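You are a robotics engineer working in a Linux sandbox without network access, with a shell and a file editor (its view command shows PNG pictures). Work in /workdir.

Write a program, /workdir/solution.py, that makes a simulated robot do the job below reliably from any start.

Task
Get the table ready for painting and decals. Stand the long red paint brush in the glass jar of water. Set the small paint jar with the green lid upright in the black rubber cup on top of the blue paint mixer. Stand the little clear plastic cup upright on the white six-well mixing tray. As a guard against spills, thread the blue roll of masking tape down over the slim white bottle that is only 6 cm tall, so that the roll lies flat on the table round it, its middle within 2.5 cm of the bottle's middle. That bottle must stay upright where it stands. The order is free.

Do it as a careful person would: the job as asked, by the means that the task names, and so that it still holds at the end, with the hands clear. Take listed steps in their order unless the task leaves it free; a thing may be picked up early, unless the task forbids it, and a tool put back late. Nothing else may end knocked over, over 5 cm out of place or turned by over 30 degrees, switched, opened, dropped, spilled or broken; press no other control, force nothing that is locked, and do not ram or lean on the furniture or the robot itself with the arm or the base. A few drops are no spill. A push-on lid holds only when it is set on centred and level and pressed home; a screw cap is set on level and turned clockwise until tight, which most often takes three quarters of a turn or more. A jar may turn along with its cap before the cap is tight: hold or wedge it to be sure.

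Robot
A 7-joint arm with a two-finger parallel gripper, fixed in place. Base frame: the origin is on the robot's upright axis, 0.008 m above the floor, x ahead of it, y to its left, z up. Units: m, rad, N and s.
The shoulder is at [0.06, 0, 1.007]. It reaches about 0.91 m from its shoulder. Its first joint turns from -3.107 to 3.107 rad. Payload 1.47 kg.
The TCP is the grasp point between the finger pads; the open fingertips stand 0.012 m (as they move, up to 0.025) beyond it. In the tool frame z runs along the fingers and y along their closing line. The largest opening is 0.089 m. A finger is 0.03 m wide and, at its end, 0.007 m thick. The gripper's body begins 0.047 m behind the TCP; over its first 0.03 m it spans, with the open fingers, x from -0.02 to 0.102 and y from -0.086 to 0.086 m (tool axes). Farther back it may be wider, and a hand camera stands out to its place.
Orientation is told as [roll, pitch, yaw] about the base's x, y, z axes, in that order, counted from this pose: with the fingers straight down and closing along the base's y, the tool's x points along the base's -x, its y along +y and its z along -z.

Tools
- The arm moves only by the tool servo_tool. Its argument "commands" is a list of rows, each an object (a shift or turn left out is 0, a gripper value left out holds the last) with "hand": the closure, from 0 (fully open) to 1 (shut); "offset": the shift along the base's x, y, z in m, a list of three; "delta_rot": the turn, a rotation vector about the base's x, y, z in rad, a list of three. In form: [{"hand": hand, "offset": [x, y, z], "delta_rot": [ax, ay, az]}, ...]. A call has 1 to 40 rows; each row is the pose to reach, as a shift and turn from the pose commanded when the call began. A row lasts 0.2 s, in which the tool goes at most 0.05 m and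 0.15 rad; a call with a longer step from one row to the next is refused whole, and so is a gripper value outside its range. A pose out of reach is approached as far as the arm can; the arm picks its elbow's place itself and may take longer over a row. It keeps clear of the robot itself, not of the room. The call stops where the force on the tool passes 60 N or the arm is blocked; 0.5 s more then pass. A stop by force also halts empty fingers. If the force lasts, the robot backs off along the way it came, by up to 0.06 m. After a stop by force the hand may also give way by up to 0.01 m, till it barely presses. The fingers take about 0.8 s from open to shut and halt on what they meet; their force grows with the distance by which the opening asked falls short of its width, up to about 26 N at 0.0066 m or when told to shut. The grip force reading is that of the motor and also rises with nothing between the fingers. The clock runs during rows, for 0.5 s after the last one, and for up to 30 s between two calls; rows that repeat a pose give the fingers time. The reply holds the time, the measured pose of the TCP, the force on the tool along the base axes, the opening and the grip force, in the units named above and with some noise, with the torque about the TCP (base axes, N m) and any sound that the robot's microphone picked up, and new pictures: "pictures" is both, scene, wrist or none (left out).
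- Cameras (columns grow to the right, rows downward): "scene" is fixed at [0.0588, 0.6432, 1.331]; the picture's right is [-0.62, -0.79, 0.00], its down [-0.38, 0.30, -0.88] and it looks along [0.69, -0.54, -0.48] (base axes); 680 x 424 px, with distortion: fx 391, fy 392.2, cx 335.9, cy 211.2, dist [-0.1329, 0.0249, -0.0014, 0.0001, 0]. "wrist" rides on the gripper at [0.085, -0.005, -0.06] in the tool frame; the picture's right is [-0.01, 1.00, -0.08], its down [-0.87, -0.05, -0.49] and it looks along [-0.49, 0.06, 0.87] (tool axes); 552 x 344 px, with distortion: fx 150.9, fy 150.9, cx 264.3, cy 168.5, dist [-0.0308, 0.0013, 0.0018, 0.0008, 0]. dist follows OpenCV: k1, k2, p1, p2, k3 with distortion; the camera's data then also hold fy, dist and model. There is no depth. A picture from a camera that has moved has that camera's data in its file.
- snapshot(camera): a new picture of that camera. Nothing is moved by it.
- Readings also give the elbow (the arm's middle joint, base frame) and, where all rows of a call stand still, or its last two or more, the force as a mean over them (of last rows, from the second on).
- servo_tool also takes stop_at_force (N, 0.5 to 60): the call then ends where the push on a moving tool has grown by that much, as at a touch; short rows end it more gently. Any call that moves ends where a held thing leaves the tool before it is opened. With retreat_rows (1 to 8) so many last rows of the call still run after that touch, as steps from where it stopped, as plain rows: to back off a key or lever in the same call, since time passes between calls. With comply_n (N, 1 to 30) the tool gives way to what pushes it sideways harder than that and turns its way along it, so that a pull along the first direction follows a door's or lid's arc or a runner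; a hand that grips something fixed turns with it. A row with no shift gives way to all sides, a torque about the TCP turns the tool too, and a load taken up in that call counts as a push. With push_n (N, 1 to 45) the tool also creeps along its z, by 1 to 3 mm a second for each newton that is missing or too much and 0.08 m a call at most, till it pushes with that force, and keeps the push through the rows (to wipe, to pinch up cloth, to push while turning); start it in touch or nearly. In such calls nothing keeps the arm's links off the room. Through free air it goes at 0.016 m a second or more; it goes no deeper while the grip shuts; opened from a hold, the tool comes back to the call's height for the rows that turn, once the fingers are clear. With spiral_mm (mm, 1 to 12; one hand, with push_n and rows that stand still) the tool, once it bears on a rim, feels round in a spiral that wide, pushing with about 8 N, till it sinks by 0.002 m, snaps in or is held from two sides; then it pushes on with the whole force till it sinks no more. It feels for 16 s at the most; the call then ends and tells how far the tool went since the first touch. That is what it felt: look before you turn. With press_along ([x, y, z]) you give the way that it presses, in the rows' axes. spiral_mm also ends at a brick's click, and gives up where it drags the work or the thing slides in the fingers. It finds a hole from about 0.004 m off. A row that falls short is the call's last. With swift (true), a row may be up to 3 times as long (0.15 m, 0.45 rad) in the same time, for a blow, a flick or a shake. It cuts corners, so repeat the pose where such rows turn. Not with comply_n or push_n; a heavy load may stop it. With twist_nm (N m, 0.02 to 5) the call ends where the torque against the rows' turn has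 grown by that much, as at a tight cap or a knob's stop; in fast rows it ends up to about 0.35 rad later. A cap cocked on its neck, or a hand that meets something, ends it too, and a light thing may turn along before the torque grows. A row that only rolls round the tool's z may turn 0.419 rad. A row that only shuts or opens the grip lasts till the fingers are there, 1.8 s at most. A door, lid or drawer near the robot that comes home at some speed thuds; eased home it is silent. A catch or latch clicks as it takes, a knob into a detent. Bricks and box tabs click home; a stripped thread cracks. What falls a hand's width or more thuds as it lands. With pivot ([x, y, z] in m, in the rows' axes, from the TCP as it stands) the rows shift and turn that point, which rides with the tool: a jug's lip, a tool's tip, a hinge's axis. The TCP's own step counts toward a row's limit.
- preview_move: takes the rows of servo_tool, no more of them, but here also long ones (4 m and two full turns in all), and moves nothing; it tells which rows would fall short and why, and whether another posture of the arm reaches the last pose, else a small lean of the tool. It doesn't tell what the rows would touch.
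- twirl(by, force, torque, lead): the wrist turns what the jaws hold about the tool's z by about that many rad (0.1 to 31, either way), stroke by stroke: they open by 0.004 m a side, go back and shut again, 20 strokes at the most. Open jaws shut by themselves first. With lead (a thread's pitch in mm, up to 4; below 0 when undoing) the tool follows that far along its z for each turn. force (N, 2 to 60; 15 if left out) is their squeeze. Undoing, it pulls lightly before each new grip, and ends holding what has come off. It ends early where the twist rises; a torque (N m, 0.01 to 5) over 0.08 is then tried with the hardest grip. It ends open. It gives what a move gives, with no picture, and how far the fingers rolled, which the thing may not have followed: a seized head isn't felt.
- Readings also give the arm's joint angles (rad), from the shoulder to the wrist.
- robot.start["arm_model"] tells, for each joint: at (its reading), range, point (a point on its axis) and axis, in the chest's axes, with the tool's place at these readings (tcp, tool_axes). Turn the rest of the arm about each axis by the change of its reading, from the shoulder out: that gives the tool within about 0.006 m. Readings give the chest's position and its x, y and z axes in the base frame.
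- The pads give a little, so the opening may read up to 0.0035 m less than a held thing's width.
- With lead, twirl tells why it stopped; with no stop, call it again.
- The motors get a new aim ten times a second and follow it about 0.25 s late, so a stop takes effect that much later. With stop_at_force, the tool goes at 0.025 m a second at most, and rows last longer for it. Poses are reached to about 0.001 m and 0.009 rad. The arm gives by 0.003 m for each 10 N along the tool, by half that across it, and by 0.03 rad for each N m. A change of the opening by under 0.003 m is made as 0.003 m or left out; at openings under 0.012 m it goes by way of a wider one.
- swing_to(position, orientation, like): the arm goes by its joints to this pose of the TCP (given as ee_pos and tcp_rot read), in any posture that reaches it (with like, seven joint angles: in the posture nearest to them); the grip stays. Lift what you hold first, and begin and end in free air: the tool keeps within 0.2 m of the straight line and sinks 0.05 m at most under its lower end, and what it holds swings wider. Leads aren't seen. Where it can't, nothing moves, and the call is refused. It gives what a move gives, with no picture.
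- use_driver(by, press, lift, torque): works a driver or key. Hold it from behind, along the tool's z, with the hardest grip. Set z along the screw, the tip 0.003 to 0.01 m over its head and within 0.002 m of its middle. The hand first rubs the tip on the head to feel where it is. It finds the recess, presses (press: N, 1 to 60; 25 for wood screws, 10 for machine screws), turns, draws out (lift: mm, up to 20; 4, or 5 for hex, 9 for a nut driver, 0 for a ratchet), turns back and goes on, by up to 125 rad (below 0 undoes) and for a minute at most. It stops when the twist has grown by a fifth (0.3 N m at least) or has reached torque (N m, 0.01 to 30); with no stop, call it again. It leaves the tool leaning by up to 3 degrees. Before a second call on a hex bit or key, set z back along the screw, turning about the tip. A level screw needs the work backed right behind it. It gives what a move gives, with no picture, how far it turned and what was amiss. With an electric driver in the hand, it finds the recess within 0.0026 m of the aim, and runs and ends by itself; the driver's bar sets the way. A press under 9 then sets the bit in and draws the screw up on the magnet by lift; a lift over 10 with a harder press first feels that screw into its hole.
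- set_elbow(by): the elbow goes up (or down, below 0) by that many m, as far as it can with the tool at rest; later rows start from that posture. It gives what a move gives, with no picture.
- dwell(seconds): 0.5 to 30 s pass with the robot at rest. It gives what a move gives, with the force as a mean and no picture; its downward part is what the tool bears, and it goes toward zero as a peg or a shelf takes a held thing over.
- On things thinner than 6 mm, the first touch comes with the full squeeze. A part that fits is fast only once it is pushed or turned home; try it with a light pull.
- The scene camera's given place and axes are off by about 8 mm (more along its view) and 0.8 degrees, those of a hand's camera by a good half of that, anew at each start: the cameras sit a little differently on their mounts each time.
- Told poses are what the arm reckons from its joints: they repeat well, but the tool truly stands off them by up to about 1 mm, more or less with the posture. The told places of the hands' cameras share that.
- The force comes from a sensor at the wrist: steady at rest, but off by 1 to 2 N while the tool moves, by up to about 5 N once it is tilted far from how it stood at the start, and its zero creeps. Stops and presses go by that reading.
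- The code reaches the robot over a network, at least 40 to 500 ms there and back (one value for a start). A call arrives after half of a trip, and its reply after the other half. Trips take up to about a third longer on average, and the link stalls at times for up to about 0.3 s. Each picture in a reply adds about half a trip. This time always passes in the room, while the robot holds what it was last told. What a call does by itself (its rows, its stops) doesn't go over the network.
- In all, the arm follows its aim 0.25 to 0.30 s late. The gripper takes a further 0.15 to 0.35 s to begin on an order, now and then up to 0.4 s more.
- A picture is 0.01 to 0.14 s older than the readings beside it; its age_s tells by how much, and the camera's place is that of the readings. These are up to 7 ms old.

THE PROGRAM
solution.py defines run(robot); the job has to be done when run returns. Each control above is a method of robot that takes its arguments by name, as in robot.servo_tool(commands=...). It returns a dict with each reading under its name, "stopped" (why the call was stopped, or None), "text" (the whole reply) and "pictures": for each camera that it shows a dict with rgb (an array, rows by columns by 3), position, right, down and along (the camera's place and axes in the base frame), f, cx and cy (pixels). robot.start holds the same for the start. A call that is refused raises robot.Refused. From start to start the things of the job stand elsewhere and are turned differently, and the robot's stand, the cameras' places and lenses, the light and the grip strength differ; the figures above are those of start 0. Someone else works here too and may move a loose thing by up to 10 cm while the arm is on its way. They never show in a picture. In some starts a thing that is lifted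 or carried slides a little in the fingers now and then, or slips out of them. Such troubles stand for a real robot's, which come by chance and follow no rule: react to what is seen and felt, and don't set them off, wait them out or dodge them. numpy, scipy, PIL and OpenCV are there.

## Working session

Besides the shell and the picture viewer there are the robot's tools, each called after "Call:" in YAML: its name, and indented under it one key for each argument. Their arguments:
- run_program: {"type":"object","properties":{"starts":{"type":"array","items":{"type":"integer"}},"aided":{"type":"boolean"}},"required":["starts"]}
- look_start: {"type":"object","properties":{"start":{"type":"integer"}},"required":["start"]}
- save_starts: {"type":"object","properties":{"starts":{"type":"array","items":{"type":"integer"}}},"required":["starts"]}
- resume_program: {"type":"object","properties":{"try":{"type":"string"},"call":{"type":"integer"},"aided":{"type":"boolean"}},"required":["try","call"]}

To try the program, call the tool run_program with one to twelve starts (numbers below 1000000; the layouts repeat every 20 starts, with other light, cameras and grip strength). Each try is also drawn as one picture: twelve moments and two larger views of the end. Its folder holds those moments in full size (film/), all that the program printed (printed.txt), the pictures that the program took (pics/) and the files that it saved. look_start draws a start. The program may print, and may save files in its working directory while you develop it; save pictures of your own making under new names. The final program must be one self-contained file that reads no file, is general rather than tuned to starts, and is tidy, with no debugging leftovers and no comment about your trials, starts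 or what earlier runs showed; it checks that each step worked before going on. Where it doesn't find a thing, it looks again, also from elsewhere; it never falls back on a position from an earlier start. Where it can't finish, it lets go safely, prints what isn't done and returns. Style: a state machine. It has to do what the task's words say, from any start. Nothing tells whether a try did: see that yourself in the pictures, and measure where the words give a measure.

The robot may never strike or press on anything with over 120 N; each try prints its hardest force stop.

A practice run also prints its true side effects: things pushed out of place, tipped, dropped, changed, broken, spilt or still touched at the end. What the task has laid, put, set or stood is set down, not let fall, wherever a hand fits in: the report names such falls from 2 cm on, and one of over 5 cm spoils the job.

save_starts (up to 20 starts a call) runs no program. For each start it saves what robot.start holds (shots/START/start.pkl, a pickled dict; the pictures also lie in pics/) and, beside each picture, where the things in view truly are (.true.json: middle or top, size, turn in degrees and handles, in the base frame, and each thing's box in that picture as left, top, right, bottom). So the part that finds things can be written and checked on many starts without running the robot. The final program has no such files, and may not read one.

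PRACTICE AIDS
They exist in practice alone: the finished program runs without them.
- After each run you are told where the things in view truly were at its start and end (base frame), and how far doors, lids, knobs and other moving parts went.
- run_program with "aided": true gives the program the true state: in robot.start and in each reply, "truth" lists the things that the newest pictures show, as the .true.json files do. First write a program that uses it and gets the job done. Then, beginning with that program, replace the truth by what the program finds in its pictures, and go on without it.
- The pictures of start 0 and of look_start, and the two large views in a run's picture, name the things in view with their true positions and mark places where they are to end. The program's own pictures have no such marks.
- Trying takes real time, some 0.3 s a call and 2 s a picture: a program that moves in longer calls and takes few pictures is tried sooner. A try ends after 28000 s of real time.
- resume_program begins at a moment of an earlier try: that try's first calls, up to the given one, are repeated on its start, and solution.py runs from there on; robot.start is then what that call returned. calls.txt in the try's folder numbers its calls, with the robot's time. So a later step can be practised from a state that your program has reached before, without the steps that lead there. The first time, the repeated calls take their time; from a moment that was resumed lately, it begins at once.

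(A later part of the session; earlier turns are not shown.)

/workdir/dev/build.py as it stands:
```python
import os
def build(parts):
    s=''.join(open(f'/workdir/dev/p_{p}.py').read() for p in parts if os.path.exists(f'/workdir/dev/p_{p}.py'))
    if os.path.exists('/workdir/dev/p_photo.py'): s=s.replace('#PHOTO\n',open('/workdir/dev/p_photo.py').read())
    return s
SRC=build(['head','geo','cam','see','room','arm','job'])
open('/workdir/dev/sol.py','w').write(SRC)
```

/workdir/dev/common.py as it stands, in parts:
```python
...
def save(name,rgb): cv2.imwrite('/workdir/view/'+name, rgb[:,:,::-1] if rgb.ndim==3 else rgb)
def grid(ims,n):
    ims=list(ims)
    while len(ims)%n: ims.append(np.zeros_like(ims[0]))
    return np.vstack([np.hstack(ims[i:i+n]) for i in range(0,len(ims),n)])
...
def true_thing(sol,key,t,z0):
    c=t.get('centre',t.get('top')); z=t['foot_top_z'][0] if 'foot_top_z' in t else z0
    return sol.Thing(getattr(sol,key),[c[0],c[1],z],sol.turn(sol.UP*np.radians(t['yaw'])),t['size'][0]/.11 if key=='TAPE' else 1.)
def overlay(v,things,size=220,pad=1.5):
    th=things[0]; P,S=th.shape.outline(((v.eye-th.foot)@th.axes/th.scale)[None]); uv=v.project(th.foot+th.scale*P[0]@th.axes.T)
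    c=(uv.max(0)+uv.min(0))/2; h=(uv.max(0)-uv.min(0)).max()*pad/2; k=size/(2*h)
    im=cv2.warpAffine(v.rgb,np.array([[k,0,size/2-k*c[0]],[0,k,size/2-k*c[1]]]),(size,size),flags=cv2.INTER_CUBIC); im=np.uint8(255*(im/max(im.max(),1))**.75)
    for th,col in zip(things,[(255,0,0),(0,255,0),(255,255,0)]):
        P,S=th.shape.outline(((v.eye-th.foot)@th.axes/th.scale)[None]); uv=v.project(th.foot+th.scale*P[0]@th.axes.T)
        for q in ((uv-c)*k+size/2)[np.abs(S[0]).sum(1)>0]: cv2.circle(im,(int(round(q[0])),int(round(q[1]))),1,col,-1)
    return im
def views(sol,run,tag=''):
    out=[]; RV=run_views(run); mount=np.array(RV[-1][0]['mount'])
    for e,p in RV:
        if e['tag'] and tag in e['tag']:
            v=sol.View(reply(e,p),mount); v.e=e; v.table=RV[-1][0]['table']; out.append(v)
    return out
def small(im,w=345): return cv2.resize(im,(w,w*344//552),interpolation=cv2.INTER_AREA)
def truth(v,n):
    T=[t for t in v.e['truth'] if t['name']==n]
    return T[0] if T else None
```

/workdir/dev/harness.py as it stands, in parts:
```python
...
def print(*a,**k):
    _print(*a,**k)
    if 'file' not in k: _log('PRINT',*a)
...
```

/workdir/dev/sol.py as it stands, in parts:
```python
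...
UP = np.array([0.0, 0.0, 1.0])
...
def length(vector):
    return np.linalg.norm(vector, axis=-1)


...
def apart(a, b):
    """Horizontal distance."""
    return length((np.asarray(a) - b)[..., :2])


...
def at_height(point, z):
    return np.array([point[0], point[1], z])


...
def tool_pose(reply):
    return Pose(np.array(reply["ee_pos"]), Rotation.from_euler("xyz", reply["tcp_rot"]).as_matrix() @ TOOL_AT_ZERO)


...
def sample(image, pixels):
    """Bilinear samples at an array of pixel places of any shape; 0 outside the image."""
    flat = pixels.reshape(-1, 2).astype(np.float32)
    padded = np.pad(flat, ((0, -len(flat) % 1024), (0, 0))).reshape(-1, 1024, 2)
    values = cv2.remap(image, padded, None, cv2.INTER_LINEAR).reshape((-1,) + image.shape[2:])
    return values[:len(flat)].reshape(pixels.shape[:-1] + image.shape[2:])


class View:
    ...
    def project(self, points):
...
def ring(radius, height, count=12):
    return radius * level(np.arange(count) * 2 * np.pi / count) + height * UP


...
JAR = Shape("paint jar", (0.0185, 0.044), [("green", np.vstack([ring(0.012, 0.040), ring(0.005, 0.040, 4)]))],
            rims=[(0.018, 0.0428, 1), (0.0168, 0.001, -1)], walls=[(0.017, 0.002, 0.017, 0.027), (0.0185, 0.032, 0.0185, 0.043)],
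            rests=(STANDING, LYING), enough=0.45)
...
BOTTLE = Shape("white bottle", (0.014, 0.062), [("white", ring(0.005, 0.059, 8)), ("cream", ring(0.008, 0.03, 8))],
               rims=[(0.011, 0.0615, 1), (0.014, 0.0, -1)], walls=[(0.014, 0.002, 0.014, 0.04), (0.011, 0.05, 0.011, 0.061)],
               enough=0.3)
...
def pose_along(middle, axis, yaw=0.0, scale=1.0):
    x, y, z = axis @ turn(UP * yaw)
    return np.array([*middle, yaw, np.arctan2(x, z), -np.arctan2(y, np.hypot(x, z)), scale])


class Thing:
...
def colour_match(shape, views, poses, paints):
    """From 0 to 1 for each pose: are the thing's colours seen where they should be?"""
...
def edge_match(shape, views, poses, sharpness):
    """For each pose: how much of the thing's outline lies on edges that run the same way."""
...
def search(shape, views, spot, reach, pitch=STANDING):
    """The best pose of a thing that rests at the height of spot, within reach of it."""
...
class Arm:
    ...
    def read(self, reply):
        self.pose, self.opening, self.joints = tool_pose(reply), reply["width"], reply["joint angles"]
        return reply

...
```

Call:
run_program:
  starts: [1,2,3,4,6,8,10,11]
  aided: true

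```text
start 1: the program ran to its end; ended at 244 s after 115 calls; force stops 0; side effects: none; picture: runs/010_start1/film.png
truly, at the start (base frame, m): paint brush middle [0.546, -0.085, 0.767], turned 140.0 degrees; rinsing jar middle [0.822, -0.023, 0.805], turned -58.0 degrees; paint jar middle [0.603, 0.053, 0.784], turned -62.0 degrees; rubber cup of the mixer top [0.674, -0.061, 0.847], turned -48.0 degrees; mixing cup middle [0.435, 0.103, 0.783], turned 158.0 degrees; six-well mixing tray middle [0.724, 0.414, 0.769], turned 169.0 degrees; masking tape middle [0.496, 0.196, 0.776], turned -48.0 degrees; decal solution bottle middle [0.615, 0.169, 0.794], turned -48.0 degrees; jar lid middle [0.603, 0.053, 0.802], turned -62.0 degrees; bottle cap middle [0.615, 0.169, 0.822], turned -48.0 degrees; mixer cup middle [0.674, -0.061, 0.846], slid to -0.0 (shut 0.0, open 0.004); front seat base middle [0.335, 0.248, 0.769], turned 14.0 degrees; model seat middle [0.455, 0.27, 0.777], turned 129.0 degrees; paint mixer middle [0.674, -0.061, 0.8], turned -48.0 degrees; model seat middle [0.474, 0.284, 0.777], turned 122.0 degrees; seat painting stick middle [0.463, 0.277, 0.765], turned 36.0 degrees
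truly, at the end (base frame, m): paint brush middle [0.84, -0.025, 0.838], turned 172.0 degrees; rinsing jar middle [0.822, -0.023, 0.805], turned -58.0 degrees; paint jar middle [0.679, -0.061, 0.872], turned -63.0 degrees; rubber cup of the mixer top [0.674, -0.061, 0.847], turned -48.0 degrees; mixing cup middle [0.706, 0.418, 0.793], turned 170.0 degrees; six-well mixing tray middle [0.724, 0.414, 0.769], turned 169.0 degrees; masking tape middle [0.616, 0.155, 0.776], turned -51.0 degrees; white work table top [0.327, 0.515, 0.764], turned -48.0 degrees; decal solution bottle middle [0.615, 0.169, 0.794], turned -48.0 degrees; bottle cap middle [0.615, 0.169, 0.822], turned -48.0 degrees; jar lid middle [0.672, -0.061, 0.888], turned -63.0 degrees; model seat middle [0.455, 0.27, 0.777], turned 129.0 degrees; mixer cup middle [0.674, -0.061, 0.846], slid to -0.0 (shut 0.0, open 0.004); front seat base middle [0.335, 0.248, 0.769], turned 14.0 degrees; model seat middle [0.474, 0.284, 0.777], turned 122.0 degrees; seat painting stick middle [0.463, 0.277, 0.765], turned 36.0 degrees
truly, parts that move: mixer cup slides from 0 (shut) to 4 (open) mm: -0 at the start, -0 to 0.4 on the way, -0 at the end; mixer switch turns from -14 (shut) to 14 (open) degrees: -14 at the start, -14 to -14 on the way, -14 at the end; nipper handle turns from 0 (shut) to 19 (open) degrees: -0 at the start, -0 to -0 on the way, -0 at the end; desk lamp switch slides from 0 (shut) to 2 (open) mm: -0 at the start, -0 to -0 on the way, -0 at the end

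start 2: the program ran to its end; ended at 621 s after 307 calls; force stops 0; side effects: none; picture: runs/010_start2/film.png
truly, at the start (base frame, m): paint brush middle [0.316, -0.249, 0.765], turned 80.0 degrees; rinsing jar middle [0.481, -0.598, 0.803], turned -95.0 degrees; paint jar middle [0.37, -0.401, 0.782], turned -107.0 degrees; rubber cup of the mixer top [0.361, -0.521, 0.845], turned -93.0 degrees; mixing cup middle [0.283, -0.144, 0.78], turned -140.0 degrees; six-well mixing tray middle [0.692, -0.207, 0.767], turned -90.0 degrees; masking tape middle [0.418, -0.214, 0.774], turned -93.0 degrees; white work table top [0.528, 0.131, 0.762], turned -93.0 degrees; decal solution bottle middle [0.483, -0.317, 0.792], turned -93.0 degrees; mixer cup middle [0.361, -0.521, 0.843], slid to -0.0 (shut 0.0, open 0.004); jar lid middle [0.37, -0.401, 0.8], turned -107.0 degrees; paint mixer middle [0.361, -0.521, 0.798], turned -93.0 degrees
truly, at the end (base frame, m): paint brush middle [0.489, -0.613, 0.836], turned 119.0 degrees; rinsing jar middle [0.481, -0.598, 0.803], turned -95.0 degrees; paint jar middle [0.37, -0.404, 0.782], turned -108.0 degrees; rubber cup of the mixer top [0.361, -0.521, 0.844], turned -93.0 degrees; mixing cup middle [0.691, -0.224, 0.79], turned 15.0 degrees; six-well mixing tray middle [0.692, -0.207, 0.767], turned -90.0 degrees; masking tape middle [0.473, -0.326, 0.774], turned -107.0 degrees; white work table top [0.528, 0.131, 0.762], turned -93.0 degrees; decal solution bottle middle [0.483, -0.317, 0.792], turned -93.0 degrees; bottle cap middle [0.483, -0.317, 0.82], turned -93.0 degrees; jar lid middle [0.37, -0.404, 0.8], turned -108.0 degrees; model seat middle [0.443, -0.132, 0.774], turned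 84.0 degrees; mixer cup middle [0.361, -0.521, 0.843], slid to -0.0 (shut 0.0, open 0.004); model seat middle [0.466, -0.136, 0.774], turned 77.0 degrees; seat painting stick middle [0.453, -0.133, 0.763], turned -9.0 degrees; model seat middle [0.488, -0.14, 0.774], turned 82.0 degrees
truly, parts that move: mixer cup slides from 0 (shut) to 4 (open) mm: -0 at the start, -0 to 0.7 on the way, -0 at the end; mixer switch turns from -14 (shut) to 14 (open) degrees: -14 at the start, -14 to -14 on the way, -14 at the end; nipper handle turns from 0 (shut) to 19 (open) degrees: -0 at the start, -0 to -0 on the way, -0 at the end; desk lamp switch slides from 0 (shut) to 2 (open) mm: -0 at the start, -0 to -0 on the way, -0 at the end
set_down: the paint jar does not come to rest on its place
set_down: the paint jar does not come to rest on its place
set_down: the paint jar does not come to rest on its place
set_down: the paint jar does not come to rest on its place
set_down: the paint jar does not come to rest on its place
set_down: the paint jar does not come to rest on its place
Not done: the paint jar is not in the mixer's cup.

start 3: the program ran to its end; ended at 415 s after 191 calls; force stops 0; side effects: none; picture: runs/010_start3/film.png
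truly, at the start (base frame, m): paint brush middle [0.508, 0.094, 0.77], turned -28.0 degrees; rinsing jar middle [0.811, 0.102, 0.808], turned -49.0 degrees; paint jar middle [0.574, 0.141, 0.788], turned -46.0 degrees; rubber cup of the mixer top [0.678, 0.05, 0.85], turned -40.0 degrees; mixing cup middle [0.409, 0.182, 0.786], turned 67.0 degrees; six-well mixing tray middle [0.594, 0.492, 0.772], turned -147.0 degrees; masking tape middle [0.466, 0.281, 0.78], turned -40.0 degrees; decal solution bottle middle [0.588, 0.27, 0.798], turned -40.0 degrees; mixer switch middle [0.661, -0.016, 0.799], turned to -14.0 degrees (shut -14.0, open 14.0); mixer cup middle [0.678, 0.05, 0.849], slid to -0.0 (shut 0.0, open 0.004)
truly, at the end (base frame, m): paint brush middle [0.829, 0.103, 0.842], turned 178.0 degrees; rinsing jar middle [0.811, 0.102, 0.808], turned -49.0 degrees; paint jar middle [0.676, 0.051, 0.871], turned -57.0 degrees; rubber cup of the mixer top [0.678, 0.05, 0.85], turned -40.0 degrees; mixing cup middle [0.578, 0.481, 0.796], turned 90.0 degrees; six-well mixing tray middle [0.594, 0.492, 0.772], turned -147.0 degrees; masking tape middle [0.466, 0.281, 0.78], turned -40.0 degrees; white work table top [0.256, 0.575, 0.767], turned -40.0 degrees; decal solution bottle middle [0.588, 0.27, 0.798], turned -40.0 degrees; bottle cap middle [0.588, 0.27, 0.825], turned -40.0 degrees; jar lid middle [0.676, 0.051, 0.888], turned -57.0 degrees; mixer cup middle [0.678, 0.05, 0.849], slid to -0.0 (shut 0.0, open 0.004); model seat middle [0.416, 0.349, 0.78], turned 137.0 degrees; front seat base middle [0.3, 0.311, 0.773], turned 22.0 degrees; seat painting stick middle [0.423, 0.356, 0.768], turned 44.0 degrees; model seat middle [0.432, 0.365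, 0.78], turned 130.0 degrees
truly, parts that move: mixer switch turns from -14 (shut) to 14 (open) degrees: -14 at the start, -14 to -14 on the way, -14 at the end; mixer cup slides from 0 (shut) to 4 (open) mm: -0 at the start, -0 to 0.4 on the way, -0 at the end; nipper handle turns from 0 (shut) to 19 (open) degrees: -0 at the start, -0 to -0 on the way, -0 at the end; desk lamp switch slides from 0 (shut) to 2 (open) mm: -0 at the start, -0 to -0 on the way, -0 at the end; leaf of the pointed tweezers turns from 0 (shut) to 1 (open) degrees: -0 at the start, -0 to -0 on the way, -0 at the end
locate: the white bottle is not to be seen
locate: the white bottle is not to be seen
Not done: the masking tape is not round the white bottle.

start 4: the program ran to its end; ended at 293 s after 111 calls; force stops 0; side effects: none; picture: runs/010_start4/film.png
truly, at the start (base frame, m): paint brush middle [0.423, 0.084, 0.755], turned -54.0 degrees; rinsing jar middle [0.751, 0.043, 0.793], turned -64.0 degrees; paint jar middle [0.533, 0.1, 0.772], turned -63.0 degrees; rubber cup of the mixer top [0.62, -0.005, 0.835], turned -45.0 degrees; mixing cup middle [0.338, 0.114, 0.771], turned 24.0 degrees; six-well mixing tray middle [0.569, 0.491, 0.757], turned -13.0 degrees; masking tape middle [0.427, 0.241, 0.764], turned -45.0 degrees; white work table top [0.241, 0.551, 0.752], turned -45.0 degrees; decal solution bottle middle [0.548, 0.221, 0.782], turned -45.0 degrees; bottle cap middle [0.548, 0.221, 0.81], turned -45.0 degrees; front seat base middle [0.264, 0.284, 0.757], turned 17.0 degrees; jar lid middle [0.511, 0.355, 0.79], turned -30.0 degrees; model seat middle [0.413, 0.349, 0.765], turned 137.0 degrees; nipper handle middle [0.321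, 0.347, 0.758], turned to -0.0 degrees (shut 0.0, open 19.0); jar lid middle [0.533, 0.1, 0.79], turned -63.0 degrees; model seat middle [0.43, 0.365, 0.765], turned 130.0 degrees
truly, at the end (base frame, m): paint brush middle [0.768, 0.039, 0.827], turned 172.0 degrees; rinsing jar middle [0.751, 0.043, 0.793], turned -64.0 degrees; paint jar middle [0.62, -0.005, 0.855], turned -75.0 degrees; rubber cup of the mixer top [0.62, -0.005, 0.835], turned -45.0 degrees; mixing cup middle [0.549, 0.494, 0.781], turned -168.0 degrees; six-well mixing tray middle [0.569, 0.491, 0.757], turned -13.0 degrees; masking tape middle [0.55, 0.207, 0.764], turned -66.0 degrees; white work table top [0.241, 0.551, 0.752], turned -45.0 degrees; decal solution bottle middle [0.548, 0.221, 0.782], turned -45.0 degrees; bottle cap middle [0.548, 0.221, 0.81], turned -45.0 degrees; jar lid middle [0.62, -0.005, 0.873], turned -75.0 degrees; mixer cup middle [0.62, -0.005, 0.834], slid to -0.0 (shut 0.0, open 0.004); paint mixer middle [0.62, -0.005, 0.788], turned -45.0 degrees; mixer switch middle [0.599, -0.07, 0.784], turned to -14.0 degrees (shut -14.0, open 14.0); jar lid middle [0.511, 0.355, 0.79], turned -30.0 degrees; model seat middle [0.413, 0.349, 0.765], turned 137.0 degrees
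truly, parts that move: nipper handle turns from 0 (shut) to 19 (open) degrees: -0 at the start, -0 to -0 on the way, -0 at the end; mixer cup slides from 0 (shut) to 4 (open) mm: -0 at the start, -0 to 0.4 on the way, -0 at the end; mixer switch turns from -14 (shut) to 14 (open) degrees: -14 at the start, -14 to -14 on the way, -14 at the end; desk lamp switch slides from 0 (shut) to 2 (open) mm: -0 at the start, -0 to -0 on the way, -0 at the end

start 6: the program ran to its end; ended at 637 s after 305 calls; force stops 0; side effects: none; picture: runs/010_start6/film.png
truly, at the start (base frame, m): paint brush middle [0.401, 0.058, 0.761], turned 134.0 degrees; rinsing jar middle [0.733, 0.1, 0.798], turned -44.0 degrees; paint jar middle [0.52, 0.143, 0.778], turned -25.0 degrees; rubber cup of the mixer top [0.6, 0.049, 0.84], turned -40.0 degrees; mixing cup middle [0.344, 0.171, 0.776], turned 54.0 degrees; six-well mixing tray middle [0.554, 0.488, 0.762], turned 167.0 degrees; masking tape middle [0.388, 0.278, 0.77], turned -40.0 degrees; white work table top [0.177, 0.571, 0.757], turned -40.0 degrees; decal solution bottle middle [0.509, 0.268, 0.788], turned -40.0 degrees; jar lid middle [0.462, 0.398, 0.795], turned -25.0 degrees; brush cap middle [0.189, 0.491, 0.796], turned 24.0 degrees; model seat middle [0.37, 0.378, 0.77], turned 135.0 degrees; model seat middle [0.387, 0.394, 0.77], turned 139.0 degrees; model seat middle [0.354, 0.362, 0.77], turned 130.0 degrees; model seat middle [0.337, 0.346, 0.77], turned 137.0 degrees; nipper handle middle [0.273, 0.375, 0.764], turned to -0.0 degrees (shut 0.0, open 19.0)
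truly, at the end (base frame, m): paint brush middle [0.751, 0.104, 0.833], turned -1.0 degrees; rinsing jar middle [0.733, 0.1, 0.798], turned -44.0 degrees; paint jar middle [0.522, 0.148, 0.778], turned -25.0 degrees; rubber cup of the mixer top [0.6, 0.049, 0.84], turned -40.0 degrees; mixing cup middle [0.537, 0.493, 0.786], turned 7.0 degrees; six-well mixing tray middle [0.554, 0.489, 0.762], turned 167.0 degrees; masking tape middle [0.503, 0.279, 0.77], turned -3.0 degrees; white work table top [0.177, 0.571, 0.757], turned -40.0 degrees; decal solution bottle middle [0.512, 0.266, 0.788], turned -39.0 degrees; jar lid middle [0.522, 0.148, 0.795], turned -25.0 degrees; bottle cap middle [0.512, 0.266, 0.815], turned -39.0 degrees; mixer cup middle [0.6, 0.049, 0.839], slid to -0.0 (shut 0.0, open 0.004); paint mixer middle [0.6, 0.049, 0.794], turned -40.0 degrees; model seat middle [0.337, 0.346, 0.77], turned 137.0 degrees; mixer switch middle [0.584, -0.018, 0.789], turned to -14.0 degrees (shut -14.0, open 14.0); model seat middle [0.354, 0.362, 0.77], turned 130.0 degrees
truly, parts that move: nipper handle turns from 0 (shut) to 19 (open) degrees: -0 at the start, -0 to -0 on the way, -0 at the end; leaf of the pointed tweezers turns from 0 (shut) to 1 (open) degrees: -0 at the start, -0 to -0 on the way, -0 at the end; mixer cup slides from 0 (shut) to 4 (open) mm: -0 at the start, -0 to 0.7 on the way, -0 at the end; mixer switch turns from -14 (shut) to 14 (open) degrees: -14 at the start, -14 to -14 on the way, -14 at the end; desk lamp switch slides from 0 (shut) to 2 (open) mm: -0 at the start, -0 to -0 on the way, -0 at the end
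set_down: the paint jar does not come to rest on its place
set_down: the paint jar does not come to rest on its place
set_down: the paint jar does not come to rest on its place
set_down: the paint jar does not come to rest on its place
set_down: the paint jar does not come to rest on its place
set_down: the paint jar does not come to rest on its place
Not done: the paint jar is not in the mixer's cup.

start 8: the program ran to its end; ended at 309 s after 132 calls; force stops 0; side effects: none; picture: runs/010_start8/film.png
truly, at the start (base frame, m): paint brush middle [0.506, -0.112, 0.754], turned 122.0 degrees; rinsing jar middle [0.776, -0.088, 0.792], turned -69.0 degrees; paint jar middle [0.555, 0.003, 0.772], turned -67.0 degrees; rubber cup of the mixer top [0.632, -0.117, 0.834], turned -51.0 degrees; mixing cup middle [0.334, 0.149, 0.77], turned 61.0 degrees; six-well mixing tray middle [0.611, 0.422, 0.756], turned 75.0 degrees; masking tape middle [0.467, 0.149, 0.764], turned -51.0 degrees; decal solution bottle middle [0.584, 0.116, 0.782], turned -51.0 degrees; jar lid middle [0.555, 0.003, 0.789], turned -67.0 degrees; bottle cap middle [0.584, 0.116, 0.809], turned -51.0 degrees; mixer cup middle [0.632, -0.117, 0.833], slid to -0.0 (shut 0.0, open 0.004); model seat middle [0.43, 0.226, 0.764], turned 126.0 degrees; front seat base middle [0.309, 0.21, 0.757], turned 11.0 degrees; model seat middle [0.449, 0.238, 0.764], turned 119.0 degrees; paint mixer middle [0.632, -0.117, 0.788], turned -51.0 degrees; seat painting stick middle [0.438, 0.231, 0.752], turned 33.0 degrees
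truly, at the end (base frame, m): paint brush middle [0.798, -0.09, 0.826], turned 174.0 degrees; rinsing jar middle [0.78, -0.088, 0.792], turned -68.0 degrees; paint jar middle [0.632, -0.116, 0.855], turned -78.0 degrees; rubber cup of the mixer top [0.632, -0.117, 0.834], turned -51.0 degrees; mixing cup middle [0.608, 0.405, 0.78], turned 144.0 degrees; six-well mixing tray middle [0.611, 0.422, 0.756], turned 74.0 degrees; masking tape middle [0.586, 0.101, 0.764], turned -50.0 degrees; white work table top [0.315, 0.477, 0.751], turned -51.0 degrees; decal solution bottle middle [0.584, 0.116, 0.782], turned -51.0 degrees; bottle cap middle [0.584, 0.116, 0.809], turned -51.0 degrees; jar lid middle [0.632, -0.116, 0.872], turned -78.0 degrees; mixer cup middle [0.632, -0.117, 0.833], slid to -0.0 (shut 0.0, open 0.004); model seat middle [0.43, 0.226, 0.764], turned 126.0 degrees; model seat middle [0.449, 0.238, 0.764], turned 119.0 degrees; seat painting stick middle [0.438, 0.231, 0.752], turned 33.0 degrees; paint mixer middle [0.632, -0.117, 0.788], turned -51.0 degrees
truly, parts that move: mixer cup slides from 0 (shut) to 4 (open) mm: -0 at the start, -0 to 0.1 on the way, -0 at the end; mixer switch turns from -14 (shut) to 14 (open) degrees: -14 at the start, -14 to -14 on the way, -14 at the end; nipper handle turns from 0 (shut) to 19 (open) degrees: -0 at the start, -0 to -0 on the way, -0 at the end; desk lamp switch slides from 0 (shut) to 2 (open) mm: -0 at the start, -0 to -0 on the way, -0 at the end
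set_down: stopped in row 4: the arm was blocked; the commanded pose is now the measured one

start 10: the program ran to its end; ended at 476 s after 216 calls; force stops 0; side effects: none; picture: runs/010_start10/film.png
truly, at the start (base frame, m): paint brush middle [0.439, -0.044, 0.753], turned -60.0 degrees; rinsing jar middle [0.724, -0.054, 0.791], turned -45.0 degrees; paint jar middle [0.505, 0.017, 0.771], turned -50.0 degrees; rubber cup of the mixer top [0.573, -0.079, 0.833], turned -52.0 degrees; mixing cup middle [0.258, 0.173, 0.769], turned 39.0 degrees; six-well mixing tray middle [0.503, 0.431, 0.755], turned 130.0 degrees; masking tape middle [0.416, 0.178, 0.762], turned -143.0 degrees; white work table top [0.264, 0.519, 0.75], turned -52.0 degrees; decal solution bottle middle [0.528, 0.154, 0.781], turned -52.0 degrees; bottle cap middle [0.528, 0.154, 0.808], turned -52.0 degrees; jar lid middle [0.505, 0.017, 0.788], turned -50.0 degrees; model seat middle [0.376, 0.266, 0.763], turned 125.0 degrees; model seat middle [0.395, 0.278, 0.763], turned 118.0 degrees; mixer cup middle [0.573, -0.079, 0.832], slid to -0.0 (shut 0.0, open 0.004); jar lid middle [0.509, 0.292, 0.788], turned -37.0 degrees; seat painting stick middle [0.384, 0.272, 0.751], turned 32.0 degrees
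truly, at the end (base frame, m): paint brush middle [0.741, -0.058, 0.825], turned 169.0 degrees; rinsing jar middle [0.724, -0.054, 0.791], turned -45.0 degrees; paint jar middle [0.572, -0.079, 0.853], turned -38.0 degrees; rubber cup of the mixer top [0.573, -0.079, 0.833], turned -52.0 degrees; mixing cup middle [0.488, 0.444, 0.779], turned -165.0 degrees; six-well mixing tray middle [0.503, 0.431, 0.755], turned 130.0 degrees; masking tape middle [0.518, 0.164, 0.762], turned -146.0 degrees; white work table top [0.264, 0.519, 0.75], turned -52.0 degrees; decal solution bottle middle [0.528, 0.154, 0.781], turned -52.0 degrees; bottle cap middle [0.528, 0.154, 0.808], turned -52.0 degrees; jar lid middle [0.572, -0.079, 0.871], turned -38.0 degrees; mixer cup middle [0.573, -0.079, 0.832], slid to -0.0 (shut 0.0, open 0.004); paint mixer middle [0.573, -0.079, 0.787], turned -52.0 degrees; jar lid middle [0.509, 0.292, 0.788], turned -37.0 degrees; model seat middle [0.376, 0.266, 0.763], turned 125.0 degrees; model seat middle [0.395, 0.278, 0.763], turned 118.0 degrees
truly, parts that move: mixer cup slides from 0 (shut) to 4 (open) mm: -0 at the start, -0 to 0.6 on the way, -0 at the end; mixer switch turns from -14 (shut) to 14 (open) degrees: -14 at the start, -14 to -14 on the way, -14 at the end; nipper handle turns from 0 (shut) to 19 (open) degrees: -0 at the start, -0 to -0 on the way, -0 at the end; desk lamp switch slides from 0 (shut) to 2 (open) mm: -0 at the start, -0 to -0 on the way, -0 at the end
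approach: the plastic cup is no longer under the hand
approach: the plastic cup is no longer under the hand
align: the white bottle is not where it was

start 11: the program ran to its end; ended at 384 s after 191 calls; force stops 0; side effects: none; picture: runs/010_start11/film.png
truly, at the start (base frame, m): paint brush middle [0.449, 0.032, 0.761], turned 123.0 degrees; rinsing jar middle [0.759, 0.019, 0.798], turned -53.0 degrees; paint jar middle [0.531, 0.078, 0.778], turned -59.0 degrees; rubber cup of the mixer top [0.617, -0.025, 0.84], turned -44.0 degrees; mixing cup middle [0.328, 0.159, 0.776], turned 11.0 degrees; six-well mixing tray middle [0.515, 0.483, 0.762], turned 117.0 degrees; masking tape middle [0.422, 0.22, 0.77], turned -44.0 degrees; white work table top [0.234, 0.528, 0.758], turned -44.0 degrees; decal solution bottle middle [0.543, 0.201, 0.788], turned -44.0 degrees; jar lid middle [0.506, 0.334, 0.795], turned -29.0 degrees; model seat middle [0.395, 0.307, 0.77], turned 126.0 degrees; model seat middle [0.377, 0.292, 0.77], turned 133.0 degrees; model seat middle [0.412, 0.321, 0.77], turned 131.0 degrees; model seat middle [0.43, 0.336, 0.77], turned 135.0 degrees; seat painting stick middle [0.384, 0.299, 0.758], turned 40.0 degrees; nipper handle middle [0.316, 0.325, 0.764], turned to -0.0 degrees (shut 0.0, open 19.0)
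truly, at the end (base frame, m): paint brush middle [0.776, 0.016, 0.832], turned 170.0 degrees; rinsing jar middle [0.759, 0.019, 0.798], turned -53.0 degrees; paint jar middle [0.617, -0.024, 0.861], turned -71.0 degrees; rubber cup of the mixer top [0.617, -0.025, 0.84], turned -44.0 degrees; mixing cup middle [0.506, 0.499, 0.786], turned -54.0 degrees; six-well mixing tray middle [0.515, 0.483, 0.762], turned 117.0 degrees; masking tape middle [0.422, 0.22, 0.77], turned -44.0 degrees; white work table top [0.234, 0.528, 0.758], turned -44.0 degrees; decal solution bottle middle [0.543, 0.201, 0.788], turned -44.0 degrees; bottle cap middle [0.543, 0.201, 0.815], turned -44.0 degrees; jar lid middle [0.617, -0.024, 0.878], turned -71.0 degrees; mixer cup middle [0.617, -0.025, 0.839], slid to -0.0 (shut 0.0, open 0.004); paint mixer middle [0.617, -0.025, 0.794], turned -44.0 degrees; model seat middle [0.377, 0.292, 0.77], turned 133.0 degrees; model seat middle [0.395, 0.307, 0.77], turned 126.0 degrees; seat painting stick middle [0.384, 0.299, 0.758], turned 40.0 degrees
truly, parts that move: nipper handle turns from 0 (shut) to 19 (open) degrees: -0 at the start, -0 to -0 on the way, -0 at the end; mixer cup slides from 0 (shut) to 4 (open) mm: -0 at the start, -0 to -0 on the way, -0 at the end; mixer switch turns from -14 (shut) to 14 (open) degrees: -14 at the start, -14 to -14 on the way, -14 at the end; desk lamp switch slides from 0 (shut) to 2 (open) mm: -0 at the start, -0 to -0 on the way, -0 at the end; leaf of the pointed tweezers turns from 0 (shut) to 1 (open) degrees: -0 at the start, -0 to -0 on the way, -0 at the end
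approach: the masking tape is no longer under the hand
locate: the white bottle is not to be seen
locate: the white bottle is not to be seen
Not done: the masking tape is not round the white bottle.
```

```bash
cd /workdir/runs; cat > ../dev/seg.py <<'E'
import sys,re
run,key,n=sys.argv[1],sys.argv[2],int(sys.argv[3]); calls=len(sys.argv)>4 and sys.argv[4]
L=open(f'/workdir/runs/{run}/out.txt').read().split('\n'); key,_,nth=key.partition('@')
i=[k for k,l in enumerate(L) if key in l][int(nth or 0)]; out=[]; st=''
for l in L[i:]:
    if l.startswith('STATE'): st=l; l=re.sub(r' cpu=\d+','',l)[6:]
    if l.startswith('   #'):
        if not calls or not re.search(calls,st): continue
        l=re.sub(r' q=\[.*?\]','',l).replace('servo ','')[:125]
    out.append(l.replace(', ',',').replace('0.','.').strip())
    if len(out)>=n: break
print('\n'.join(out))
E
python ../dev/seg.py 010_start2 grasp:'paint jar' 22 'set_down'; echo; python ../dev/seg.py 010_start6 grasp:'paint jar' 14 'set_down'; echo; python ../dev/seg.py 010_start1 grasp:'paint jar' 24 'set_down'; grep -h calib 010_*/out.txt | cut -c1-70;  grep -h 'white bottle' 010_start{3,10,11}/out.txt | cut -c1-40 | tr '\n' ' '
```

```text
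grasp:paint jar
lift:paint jar
inspect paint jar s=.92 m=[.372,-.4033,.817] tilt=6 yaw=-48 sc=1.00 ERR=[2.0,-2.0,5.0] ttilt=0 in tool [-.0015,-.0006,.0202] [.39,.0,-.92]
align:paint jar
seat [.3576,-.5143,.8849,-.0037,-.4015,.0005] cost=.010
inspect paint jar s=.00 m=[.3344,-.4717,.8876] tilt=0 yaw=-60 sc=1.00 ERR=[1.0,-2.0,6.0] ttilt=6 in tool [-.0015,-.0006,.0202] [.39,.0,-.92]
spot  paint mixer s=.93 m=[.3604,-.5197,.8068] tilt=0 yaw=0 sc=1.00 ERR=[-1.0,1.0,9.0] ttilt=0
seat [.3567,-.5143,.8849,-.0058,-.4014,-.0046] cost=.010
set_down:paint jar
#56 t=138.5 p=[.3571,-.5153,.9071] F=[.0,-.1,-.1] w=.036 g=22.0
#57 t=139.9 p=[.3563,-.5141,.897] F=[-.2,.0,-.1] w=.036 g=21.9
#58 t=142.1 p=[.3568,-.5142,.8904] F=[-.4,-.3,1.8] w=.036 g=21.0  stopped in row 7: the force on the tool change
#59 t=143.3 p=[.3559,-.5138,.9068] F=[-.4,-.2,-.2] w=.036 g=21.7
align:paint jar
seat [.3567,-.5143,.8849,-.0048,-.4015,-.0022] cost=.010
inspect paint jar s=.00 m=[.3334,-.472,.8873] tilt=0 yaw=-60 sc=1.00 ERR=[1.0,-2.0,5.0] ttilt=6 in tool [-.0015,-.0006,.0202] [.39,.0,-.92]
spot  paint mixer s=.94 m=[.3607,-.5198,.8068] tilt=0 yaw=0 sc=1.00 ERR=[-.0,1.0,9.0] ttilt=0
seat [.3571,-.5144,.8849,-.0064,-.4014,-.0062] cost=.010
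set_down:paint jar
#62 t=148.2 p=[.3571,-.5158,.9068] F=[-.4,.3,-.2] w=.036 g=22.0
#63 t=149.4 p=[.3571,-.5133,.8975] F=[-.2,.3,-.3] w=.036 g=21.8
#64 t=151.6 p=[.3572,-.5136,.8906] F=[-.2,-.1,1.8] w=.036 g=21.7  stopped in row 7: the force on the tool change

grasp:paint jar
lift:paint jar
inspect paint jar s=.92 m=[.5232,.1438,.8125] tilt=8 yaw=24 sc=1.00 ERR=[3.0,2.0,6.0] ttilt=0 in tool [-.0011,-.0003,.0193] [.42,.0,-.91]
align:paint jar
seat [.593,.0491,.8793,-.0439,-.4303,-.0949] cost=.011
inspect paint jar s=.00 m=[.545,.0504,.8835] tilt=0 yaw=0 sc=1.00 ERR=[2.0,.0,6.0] ttilt=8 in tool [-.0011,-.0003,.0193] [.42,.0,-.91]
spot  paint mixer s=.90 m=[.5993,.0488,.8023] tilt=0 yaw=0 sc=1.00 ERR=[-1.0,-.0,8.0] ttilt=0
seat [.5922,.0485,.8793,-.0418,-.4305,-.09] cost=.011
set_down:paint jar
#58 t=148.8 p=[.5929,.049,.9019] F=[.6,.6,-1.0] w=.0358 g=27.7
#59 t=15.3 p=[.5916,.0471,.8911] F=[.4,.5,-1.1] w=.0358 g=27.7
#60 t=152.4 p=[.592,.0479,.8858] F=[.8,.6,.8] w=.0358 g=27.4  stopped in row 6: the force on the tool changed b
#61 t=153.7 p=[.5917,.0479,.9003] F=[.4,.7,-1.4] w=.0358 g=27.6
align:paint jar

grasp:paint jar
lift:paint jar
inspect paint jar s=.90 m=[.6056,.0523,.8185] tilt=6 yaw=-1 sc=1.00 ERR=[4.0,-2.0,5.0] ttilt=0 in tool [-.0043,.0002,.0226] [.39,.0,-.92]
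align:paint jar
seat [.6663,-.0594,.8933,.0393,-.3965,.0988] cost=.008
inspect paint jar s=.00 m=[.6165,-.0592,.8934] tilt=0 yaw=0 sc=1.00 ERR=[3.0,-1.0,5.0] ttilt=6 in tool [-.0043,.0002,.0226] [.39,.0,-.92]
spot  paint mixer s=.89 m=[.6722,-.0619,.8118] tilt=0 yaw=0 sc=1.00 ERR=[-2.0,-1.0,12.0] ttilt=0
seat [.6675,-.0617,.8933,.0404,-.3964,.1016] cost=.008
set_down:paint jar
#60 t=139.5 p=[.6675,-.0619,.9155] F=[.6,.4,-.8] w=.0365 g=26.6
#61 t=14.8 p=[.6671,-.062,.9046] F=[.7,.3,-.8] w=.0365 g=27.3
#62 t=142.8 p=[.6684,-.0619,.8981] F=[2.2,.4,-.9] w=.0365 g=26.3  stopped in row 7: the force on the tool change
#63 t=143.8 p=[.667,-.0613,.9157] F=[.7,.3,-1.0] w=.0365 g=27.3
align:paint jar
seat [.6675,-.0617,.8933,.0406,-.3963,.1021] cost=.008
inspect paint jar s=.72 m=[.6073,-.0632,.8858] tilt=17 yaw=-0 sc=1.00 ERR=[-8.0,-2.0,-2.0] ttilt=6 in tool [-.0163,.0011,.0254] [.64,.0,-.76]
spot  paint mixer s=.92 m=[.6724,-.0623,.8118] tilt=0 yaw=0 sc=1.00 ERR=[-2.0,-1.0,12.0] ttilt=0
seat [.6685,-.0612,.9007,.0705,-.6968,.1009] cost=.002
set_down:paint jar
#66 t=148.2 p=[.6689,-.0613,.9226] F=[.8,.4,-1.0] w=.0365 g=26.8
#67 t=149.3 p=[.6688,-.061,.9122] F=[.7,.0,-1.0] w=.0365 g=27.2
#68 t=152.4 p=[.6682,-.0617,.8978] F=[-.2,.1,1.0] w=.0365 g=26.4  stopped in row 12: the force on the tool chang
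release:paint jar
verify:paint jar
  calibrate ([2.8, -0.3, -6.5, 2.6, -3.4, 4.6], 0.7658)
  calibrate ([3.2, 0.1, -6.6, 6.7, -7.1, 3.3], 0.7658)
  calibrate ([-2.3, -6.7, -5.8, 0.3, -0.4, 4.6], 0.7538)
  calibrate ([-1.9, -6.0, -6.0, 6.4, -3.2, 4.7], 0.7548)
  calibrate ([0.1, -1.3, 2.6, -1.5, 3.4, -5.1], 0.7597)
  calibrate ([0.3, -0.4, 2.7, 7.5, 1.9, -6.2], 0.7566)
  calibrate ([-2.3, -0.2, -4.0, 1.7, 3.4, -11.1], 0.7598)
  calibrate ([-2.0, 0.2, -3.9, 4.1, 1.4, -10.7], 0.7608)
  calibrate None
  calibrate ([-3.3, 3.6, 2.1, -1.6, 2.2, 4.3], 0.7697)
  calibrate ([-3.1, 4.5, 1.6, 2.8, 0.3, 4.6], 0.77)
  calibrate ([-2.7, 0.1, 7.5, 0.7, -3.3, 4.1], 0.7572)
  calibrate ([-2.4, 1.0, 7.5, 8.6, -4.7, 5.3], 0.7544)
  calibrate ([-0.5, -0.2, -1.8, -7.2, 2.1, -1.7], 0.7565)
  calibrate ([-0.3, 0.2, -1.7, -5.4, 0.5, -2.9], 0.7563)
  calibrate ([0.9, -0.0, -7.6, 0.5, 1.0, 8.6], 0.7537)
  calibrate ([1.4, 0.8, -7.9, 9.5, -4.2, 5.6], 0.7523)
     weak white bottle s=0.22 m=[0.588,    spot white bottle None   spot  white bottle s=0.43 m=[0.5879, 0   spot white bottle None   spot  white bottle s=0.53 m=[0.5882, 0      weak white bottle s=0.28 m=[0.5888,   spot white bottle None      weak white bottle s=0.27 m=[0.5823,   spot white bottle None PRINT locate: the white bottle is not to      weak white bottle s=0.23 m=[0.5893,   spot white bottle None      weak white bottle s=0.24 m=[0.5875,   spot white bottle None   spot  white bottle s=0.37 m=[0.5881, 0   spot white bottle None   spot  white bottle s=0.35 m=[0.5831, 0   spot white bottle None PRINT locate: the white bottle is not to PRINT Not done: the masking tape is not    spot  white bottle s=0.31 m=[0.5283, 0      weak white bottle s=0.27 m=[0.5265,   spot white bottle None      weak white bottle s=0.25 m=[0.5255,   spot white bottle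 None      weak white bottle s=0.29 m=[0.5278,   spot white bottle None PRINT align: the white bottle is not whe      weak white bottle s=0.29 m=[0.5296,   spot white bottle None      weak white bottle s=0.28 m=[0.5277,   spot white bottle None   spot  white bottle s=0.36 m=[0.5289, 0   spot  white bottle s=0.32 m=[0.5296, 0   spot  white bottle s=0.36 m=[0.5264, 0   spot  white bottle s=0.43 m=[0.5432, 0      weak white bottle s=0.23 m=[0.5428,   spot white bottle None   spot  white bottle s=0.38 m=[0.5431, 0      weak white bottle s=0.22 m=[0.5427,   spot white bottle None   spot  white bottle s=0.36 m=[0.5436, 0      weak white bottle s=0.25 m=[0.5432,   spot white bottle None   spot  white bottle s=0.35 m=[0.5421, 0      weak white bottle s=0.22 m=[0.5428,   spot white bottle None PRINT locate: the white bottle is not to      weak white bottle s=0.22 m=[0.5424,   spot white bottle None   spot  white bottle s=0.37 m=[0.5431, 0      weak white bottle s=0.23 m=[0.5429,   spot white bottle None   spot  white bottle s=0.36 m=[0.5439, 0      weak white bottle s=0.22 m=[0.543,    spot white bottle None   spot  white bottle s=0.34 m=[0.5421, 0      weak white bottle s=0.21 m=[0.5426,   spot white bottle None PRINT locate: the white bottle is not to PRINT Not done: the masking tape is not  
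```

```bash
cd /workdir/dev; cat > t_x.py <<'E'
import build,sol
from sol import *
from common import *
A=[];B=[]
for s in (1,2,3,6,10,11):
    V=views(sol,f'010_start{s}')
    for tag in ('lift:paint jar','align:paint jar'):
        v=[v for v in V if v.e['tag']==tag][0]; t=min([t for t in v.e['truth'] if t['name']=='paint jar'],key=lambda t:apart(t['centre'],v.tcp))
        if tag[0]=='l': A.append(overlay(v,[Thing(JAR,pose_along(at_height(t['centre'],t['foot_top_z'][0]+.022),UP))],220,1.4))
    n=0
    for v in V[::-1]:
        t=truth(v,'decal solution bottle')
        if t and length(v.eye-t['centre'])<.24 and v.e['tag'] in('locate:masking tape','align:masking tape') and n<1:
            n+=1; th=search(BOTTLE,[v],at_height(t['centre'],v.table),.02); P=th.pose[None]; B.append(overlay(v,[th]))
            print(s,v.e['tag'],round(th.score,2),[float(round(colour_match(BOTTLE,[v],P,[p])[0],2)) for p in BOTTLE.all_paints],round(edge_match(BOTTLE,[v],P,1)[0],2))
save('a.png',grid(A+B,6))
E
python t_x.py; python seg.py 010_start8 'align:paint brush' 22 'set_down|recover'; python seg.py 010_start10 'locate:plastic' 22;  python seg.py 010_start11 'locate:masking' 8
```

```text
1 align:masking tape 0.39 [1.0, 0.62] 0.64
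2 align:masking tape 0.36 [1.0, 0.5] 0.71
3 locate:masking tape 0.28 [0.82, 0.73] 0.47
6 align:masking tape 0.43 [1.0, 0.57] 0.74
10 align:masking tape 0.36 [1.0, 0.43] 0.85
11 locate:masking tape 0.27 [1.0, 0.36] 0.76
align:paint brush
seat [.7744,-.0881,.8496,.0012,-1.19,.001] cost=.127
inspect paint brush s=.00 m=[.6288,-.1513,.9462] tilt=158 yaw=172 sc=1.00 ERR=[-2.0,-.0,-3.0] ttilt=67 in tool [-.0038,.0,.0208] [-1.0,-.01,-.0]
spot  glass jar s=.81 m=[.7778,-.0877,.7933] tilt=0 yaw=0 sc=1.00 ERR=[2.0,.0,1.0] ttilt=0
seat [.7761,-.0883,.8496,.0012,-1.19,.001] cost=.127
set_down:paint brush
#33 t=86.5 p=[.7911,-.0898,.9561] F=[.3,-.3,.3] w=.0055 g=27.2
#34 t=87.8 p=[.7936,-.091,.9501] F=[.1,-.2,.1] w=.0055 g=27.1  stopped in row 4: the arm was blocked; the comma
PRINT set_down: stopped in row 4: the arm was blocked; the commanded pose is now the measured one
recover:paint brush
#35 t=92.6 p=[.5079,-.1129,.8017] F=[.0,.2,.1] w=.0055 g=26.9
#36 t=96.5 p=[.5064,-.1124,.7764] F=[-.1,.2,.8] w=.0055 g=27.4  stopped in row 15: the force on the tool change
#37 t=99.1 p=[.5065,-.1124,.7764] F=[.3,.1,.4] w=.024 g=.0
#38 t=101.0 p=[.5061,-.1121,.8726] F=[.2,.0,-.1] w=.024 g=.1
choose:paint brush
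locate:paint brush
spot  glass jar s=.77 m=[.7769,-.0875,.7933] tilt=0 yaw=0 sc=1.00 ERR=[1.0,1.0,1.0] ttilt=0
spot  paint brush s=.70 m=[.5072,-.1103,.7553] tilt=90 yaw=122 sc=1.00 ERR=[-1.0,1.0,1.0] ttilt=30
approach:paint brush
seat [.7742,-.0872,.8501,-.0,-1.19,-.0] cost=.121
grip [.509,-.114,.777,.0,.0,-.759] awk=.026 clut=.00
spot  paint brush s=.90 m=[.5065,-.1092,.7553] tilt=90 yaw=122 sc=1.00 ERR=[-1.0,2.0,1.0] ttilt=30
locate:plastic cup
spot  plastic cup s=.48 m=[.2593,.1752,.7733] tilt=0 yaw=0 sc=1.00 ERR=[1.0,2.0,4.0] ttilt=0
approach:plastic cup
seat [.4889,.4382,.8043,.015,-.3597,.0417] cost=.006
seat [.4883,.4375,.8039,.02,-.4796,.0417] cost=.007
grip [.262,.175,.794,.236,.272,2.427] awk=.000 clut=.36
weak plastic cup s=.20 m=[.2072,.0506,.7733] tilt=0 yaw=0 sc=1.00 ERR=[-51.0,-122.0,4.0] ttilt=0
spot plastic cup None
PRINT approach: the plastic cup is no longer under the hand
recover:plastic cup
choose:plastic cup
locate:plastic cup
spot  mixing tray s=.68 m=[.5034,.4326,.7598] tilt=0 yaw=131 sc=1.00 ERR=[.0,2.0,5.0] ttilt=0
weak plastic cup s=.45 m=[.2591,.1755,.7733] tilt=0 yaw=0 sc=1.00 ERR=[1.0,2.0,4.0] ttilt=0
spot plastic cup None
spot  plastic cup s=.57 m=[.2599,.1754,.7733] tilt=0 yaw=0 sc=1.00 ERR=[2.0,2.0,4.0] ttilt=0
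spot  plastic cup s=.47 m=[.2591,.1754,.7733] tilt=0 yaw=0 sc=1.00 ERR=[1.0,2.0,4.0] ttilt=0
approach:plastic cup
seat [.4898,.4442,.8043,.0129,-.3598,.0359] cost=.006
seat [.4892,.4435,.8039,.0173,-.4797,.036] cost=.007
grip [.262,.175,.794,.236,.272,2.427] awk=.000 clut=.32
weak plastic cup s=.23 m=[.233,.0481,.7733] tilt=0 yaw=0 sc=1.00 ERR=[-25.0,-125.0,4.0] ttilt=0
locate:masking tape
spot  masking tape s=.98 m=[.4217,.2203,.7689] tilt=0 yaw=0 sc=.98 ERR=[-.0,.0,-1.0] ttilt=0
approach:masking tape
seat [.553,.1425,.7864,-.018,-.2494,-.072] cost=.027
grip [.447,.182,.787,.047,-.246,.188] awk=.000 clut=.02
spot masking tape None
PRINT approach: the masking tape is no longer under the hand
recover:masking tape
```

View /workdir/view/a.png

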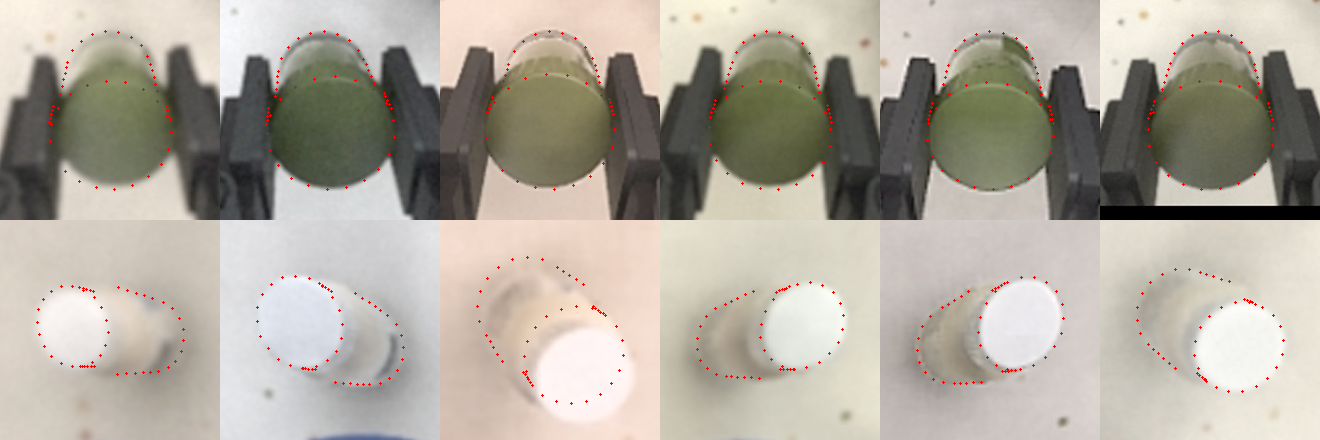

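```bash
cd /workdir/dev; grep -A5 'STATE set_down:paint brush' ../runs/010_start8/out.txt | cut -c1-175; for s in 1 2 3 4 6 10 11; do grep -A3 'STATE set_down:paint brush' ../runs/010_start$s/out.txt | tail -1| cut -c1-160; done
cat > slides.py <<'E'
import sol,sys
from sol import *
from common import *
TN={'paint jar':'paint jar','plastic cup':'mixing cup','masking tape':'masking tape','paint brush':'paint brush'}
for d in sorted(glob.glob(f'/workdir/runs/{sys.argv[1]}_start*')):
    prev=None
    for l in open(d+'/log.jsonl'):
        e=json.loads(l)
        if not e['hold']: prev=None; continue
        n=TN[e['tag'].split(':')[1]]; P=tool_pose(e); T=[t for t in e['truth'] if t['name']==n]
        if not T: continue
        t=min(T,key=lambda t:apart(t['centre'],P.tcp)); c=(t['centre']-P.tcp)@P.axes*1000
        if prev is not None and length(c-prev)>2.5: print(d[14:],e['n'],e['tag'],np.round(prev),'->',np.round(c),'tilt',t.get('tilt'),'w',e['width'])
        prev=c
E
python slides.py 010
cat > t_x.py <<'E'
import build,sol
from sol import *
from common import *
V=views(sol,'010_start10','plastic cup'); A=[small(v.rgb,440) for v in V[:3]]
V=views(sol,'010_start11','masking'); A+=[small(v.rgb,440) for v in V[1:4]]
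v=V[2]; t=truth(v,'masking tape'); print(t,np.round(np.median(sample(v.tones,v.project(np.array(t['centre'])+ring(.047,.012))),0),2))
save('a.png',grid(A,3))
E
python t_x.py
```

```text
STATE set_down:paint brush cpu=23
   #33 servo t=86.5 p=[0.7911, -0.0898, 0.9561] F=[0.3, -0.3, 0.3] w=0.0055 g=27.2 q=[0.0, 0.6, -0.2, 1.5, 3.0, 0.2, -3.0]   
   #34 servo t=87.8 p=[0.7936, -0.091, 0.9501] F=[0.1, -0.2, 0.1] w=0.0055 g=27.1 q=[0.0, 0.6, -0.2, 1.5, 3.0, 0.2, -2.9]  stopped in row 4: the arm was blocked; the commanded
PRINT set_down: stopped in row 4: the arm was blocked; the commanded pose is now the measured one
STATE recover:paint brush cpu=23
   #35 servo t=92.6 p=[0.5079, -0.1129, 0.8017] F=[0.0, 0.2, 0.1] w=0.0055 g=26.9 q=[-0.6, 0.7, 0.5, 1.6, 2.7, -0.9, -2.1]   
--
STATE set_down:paint brush cpu=25
   #60 servo t=153.7 p=[0.7924, -0.0897, 0.9567] F=[0.2, 0.0, -0.1] w=0.0065 g=28.0 q=[0.3, 0.6, -0.5, 1.6, 2.8, 0.2, -2.5]   
   #61 servo t=158.4 p=[0.7812, -0.0886, 0.8649] F=[0.1, 0.2, 0.0] w=0.0065 g=27.3 q=[0.4, 0.8, -0.6, 1.7, 2.9, 0.4, -2.5]   
   #62 servo t=159.6 p=[0.7781, -0.0882, 0.8559] F=[0.1, 0.3, 0.0] w=0.0065 g=27.4 q=[0.4, 0.8, -0.6, 1.7, 2.9, 0.4, -2.5]   
   #63 servo t=162.2 p=[0.7771, -0.0878, 0.8435] F=[0.0, 0.3, 0.1] w=0.0065 g=26.8 q=[0.5, 0.8, -0.7, 1.7, 3.0, 0.5, -2.5]   
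STATE release:paint brush cpu=25
   #41 servo t=104.0 p=[0.8317, -0.0272, 0.8942] F=[1.0, 0.3, -0.4] w=0.0057 g=25.2 q=[-0.2, 0.9, 0.3, 1.6, 0.4, -0.6, -0.6]   
   #37 servo t=100.3 p=[0.4865, -0.6084, 0.8887] F=[0.3, -0.4, 0.3] w=0.0052 g=20.8 q=[-0.8, 0.8, -0.1, 1.8, 0.2, -0.7, -0.0]   
   #45 servo t=115.3 p=[0.8235, 0.1026, 0.8984] F=[0.0, 0.3, 0.3] w=0.0049 g=26.2 q=[-0.1, 0.8, 0.3, 1.5, -2.4, 0.4, 2.4]   
   #37 servo t=109.4 p=[0.7584, 0.0411, 0.8746] F=[0.6, -0.3, 0.0] w=0.0053 g=26.6 q=[0.1, 0.8, 0.2, 1.9, 0.5, -0.8, -0.3]   
   #39 servo t=108.9 p=[0.7464, 0.1025, 0.886] F=[1.6, 1.4, -0.9] w=0.0058 g=27.6 q=[0.1, 0.8, 0.2, 1.9, 0.5, -0.8, -0.4]   
   #37 servo t=98.1 p=[0.7356, -0.0574, 0.8824] F=[-1.1, -1.5, 1.6] w=0.0048 g=25.7 q=[0.6, 0.9, -0.8, 2.1, -0.1, -0.8, 0.7]   
   #35 servo t=86.2 p=[0.7702, 0.017, 0.8857] F=[-0.5, 1.3, 0.9] w=0.0048 g=25.1 q=[-0.4, 1.0, 0.8, 1.8, 0.6, -1.0, -0.8]   
010_start8 102 align:plastic cup [-5. -0. 21.] -> [-4. -2. 20.] tilt 7 w 0.0367
{'name': 'masking tape', 'centre': [0.422, 0.22, 0.77], 'size': [0.109, 0.109, 0.024], 'yaw': -44.0, 'tilt': 0, 'foot_top_z': [0.758, 0.782]} [-0.78  0.75 -0.11]
```

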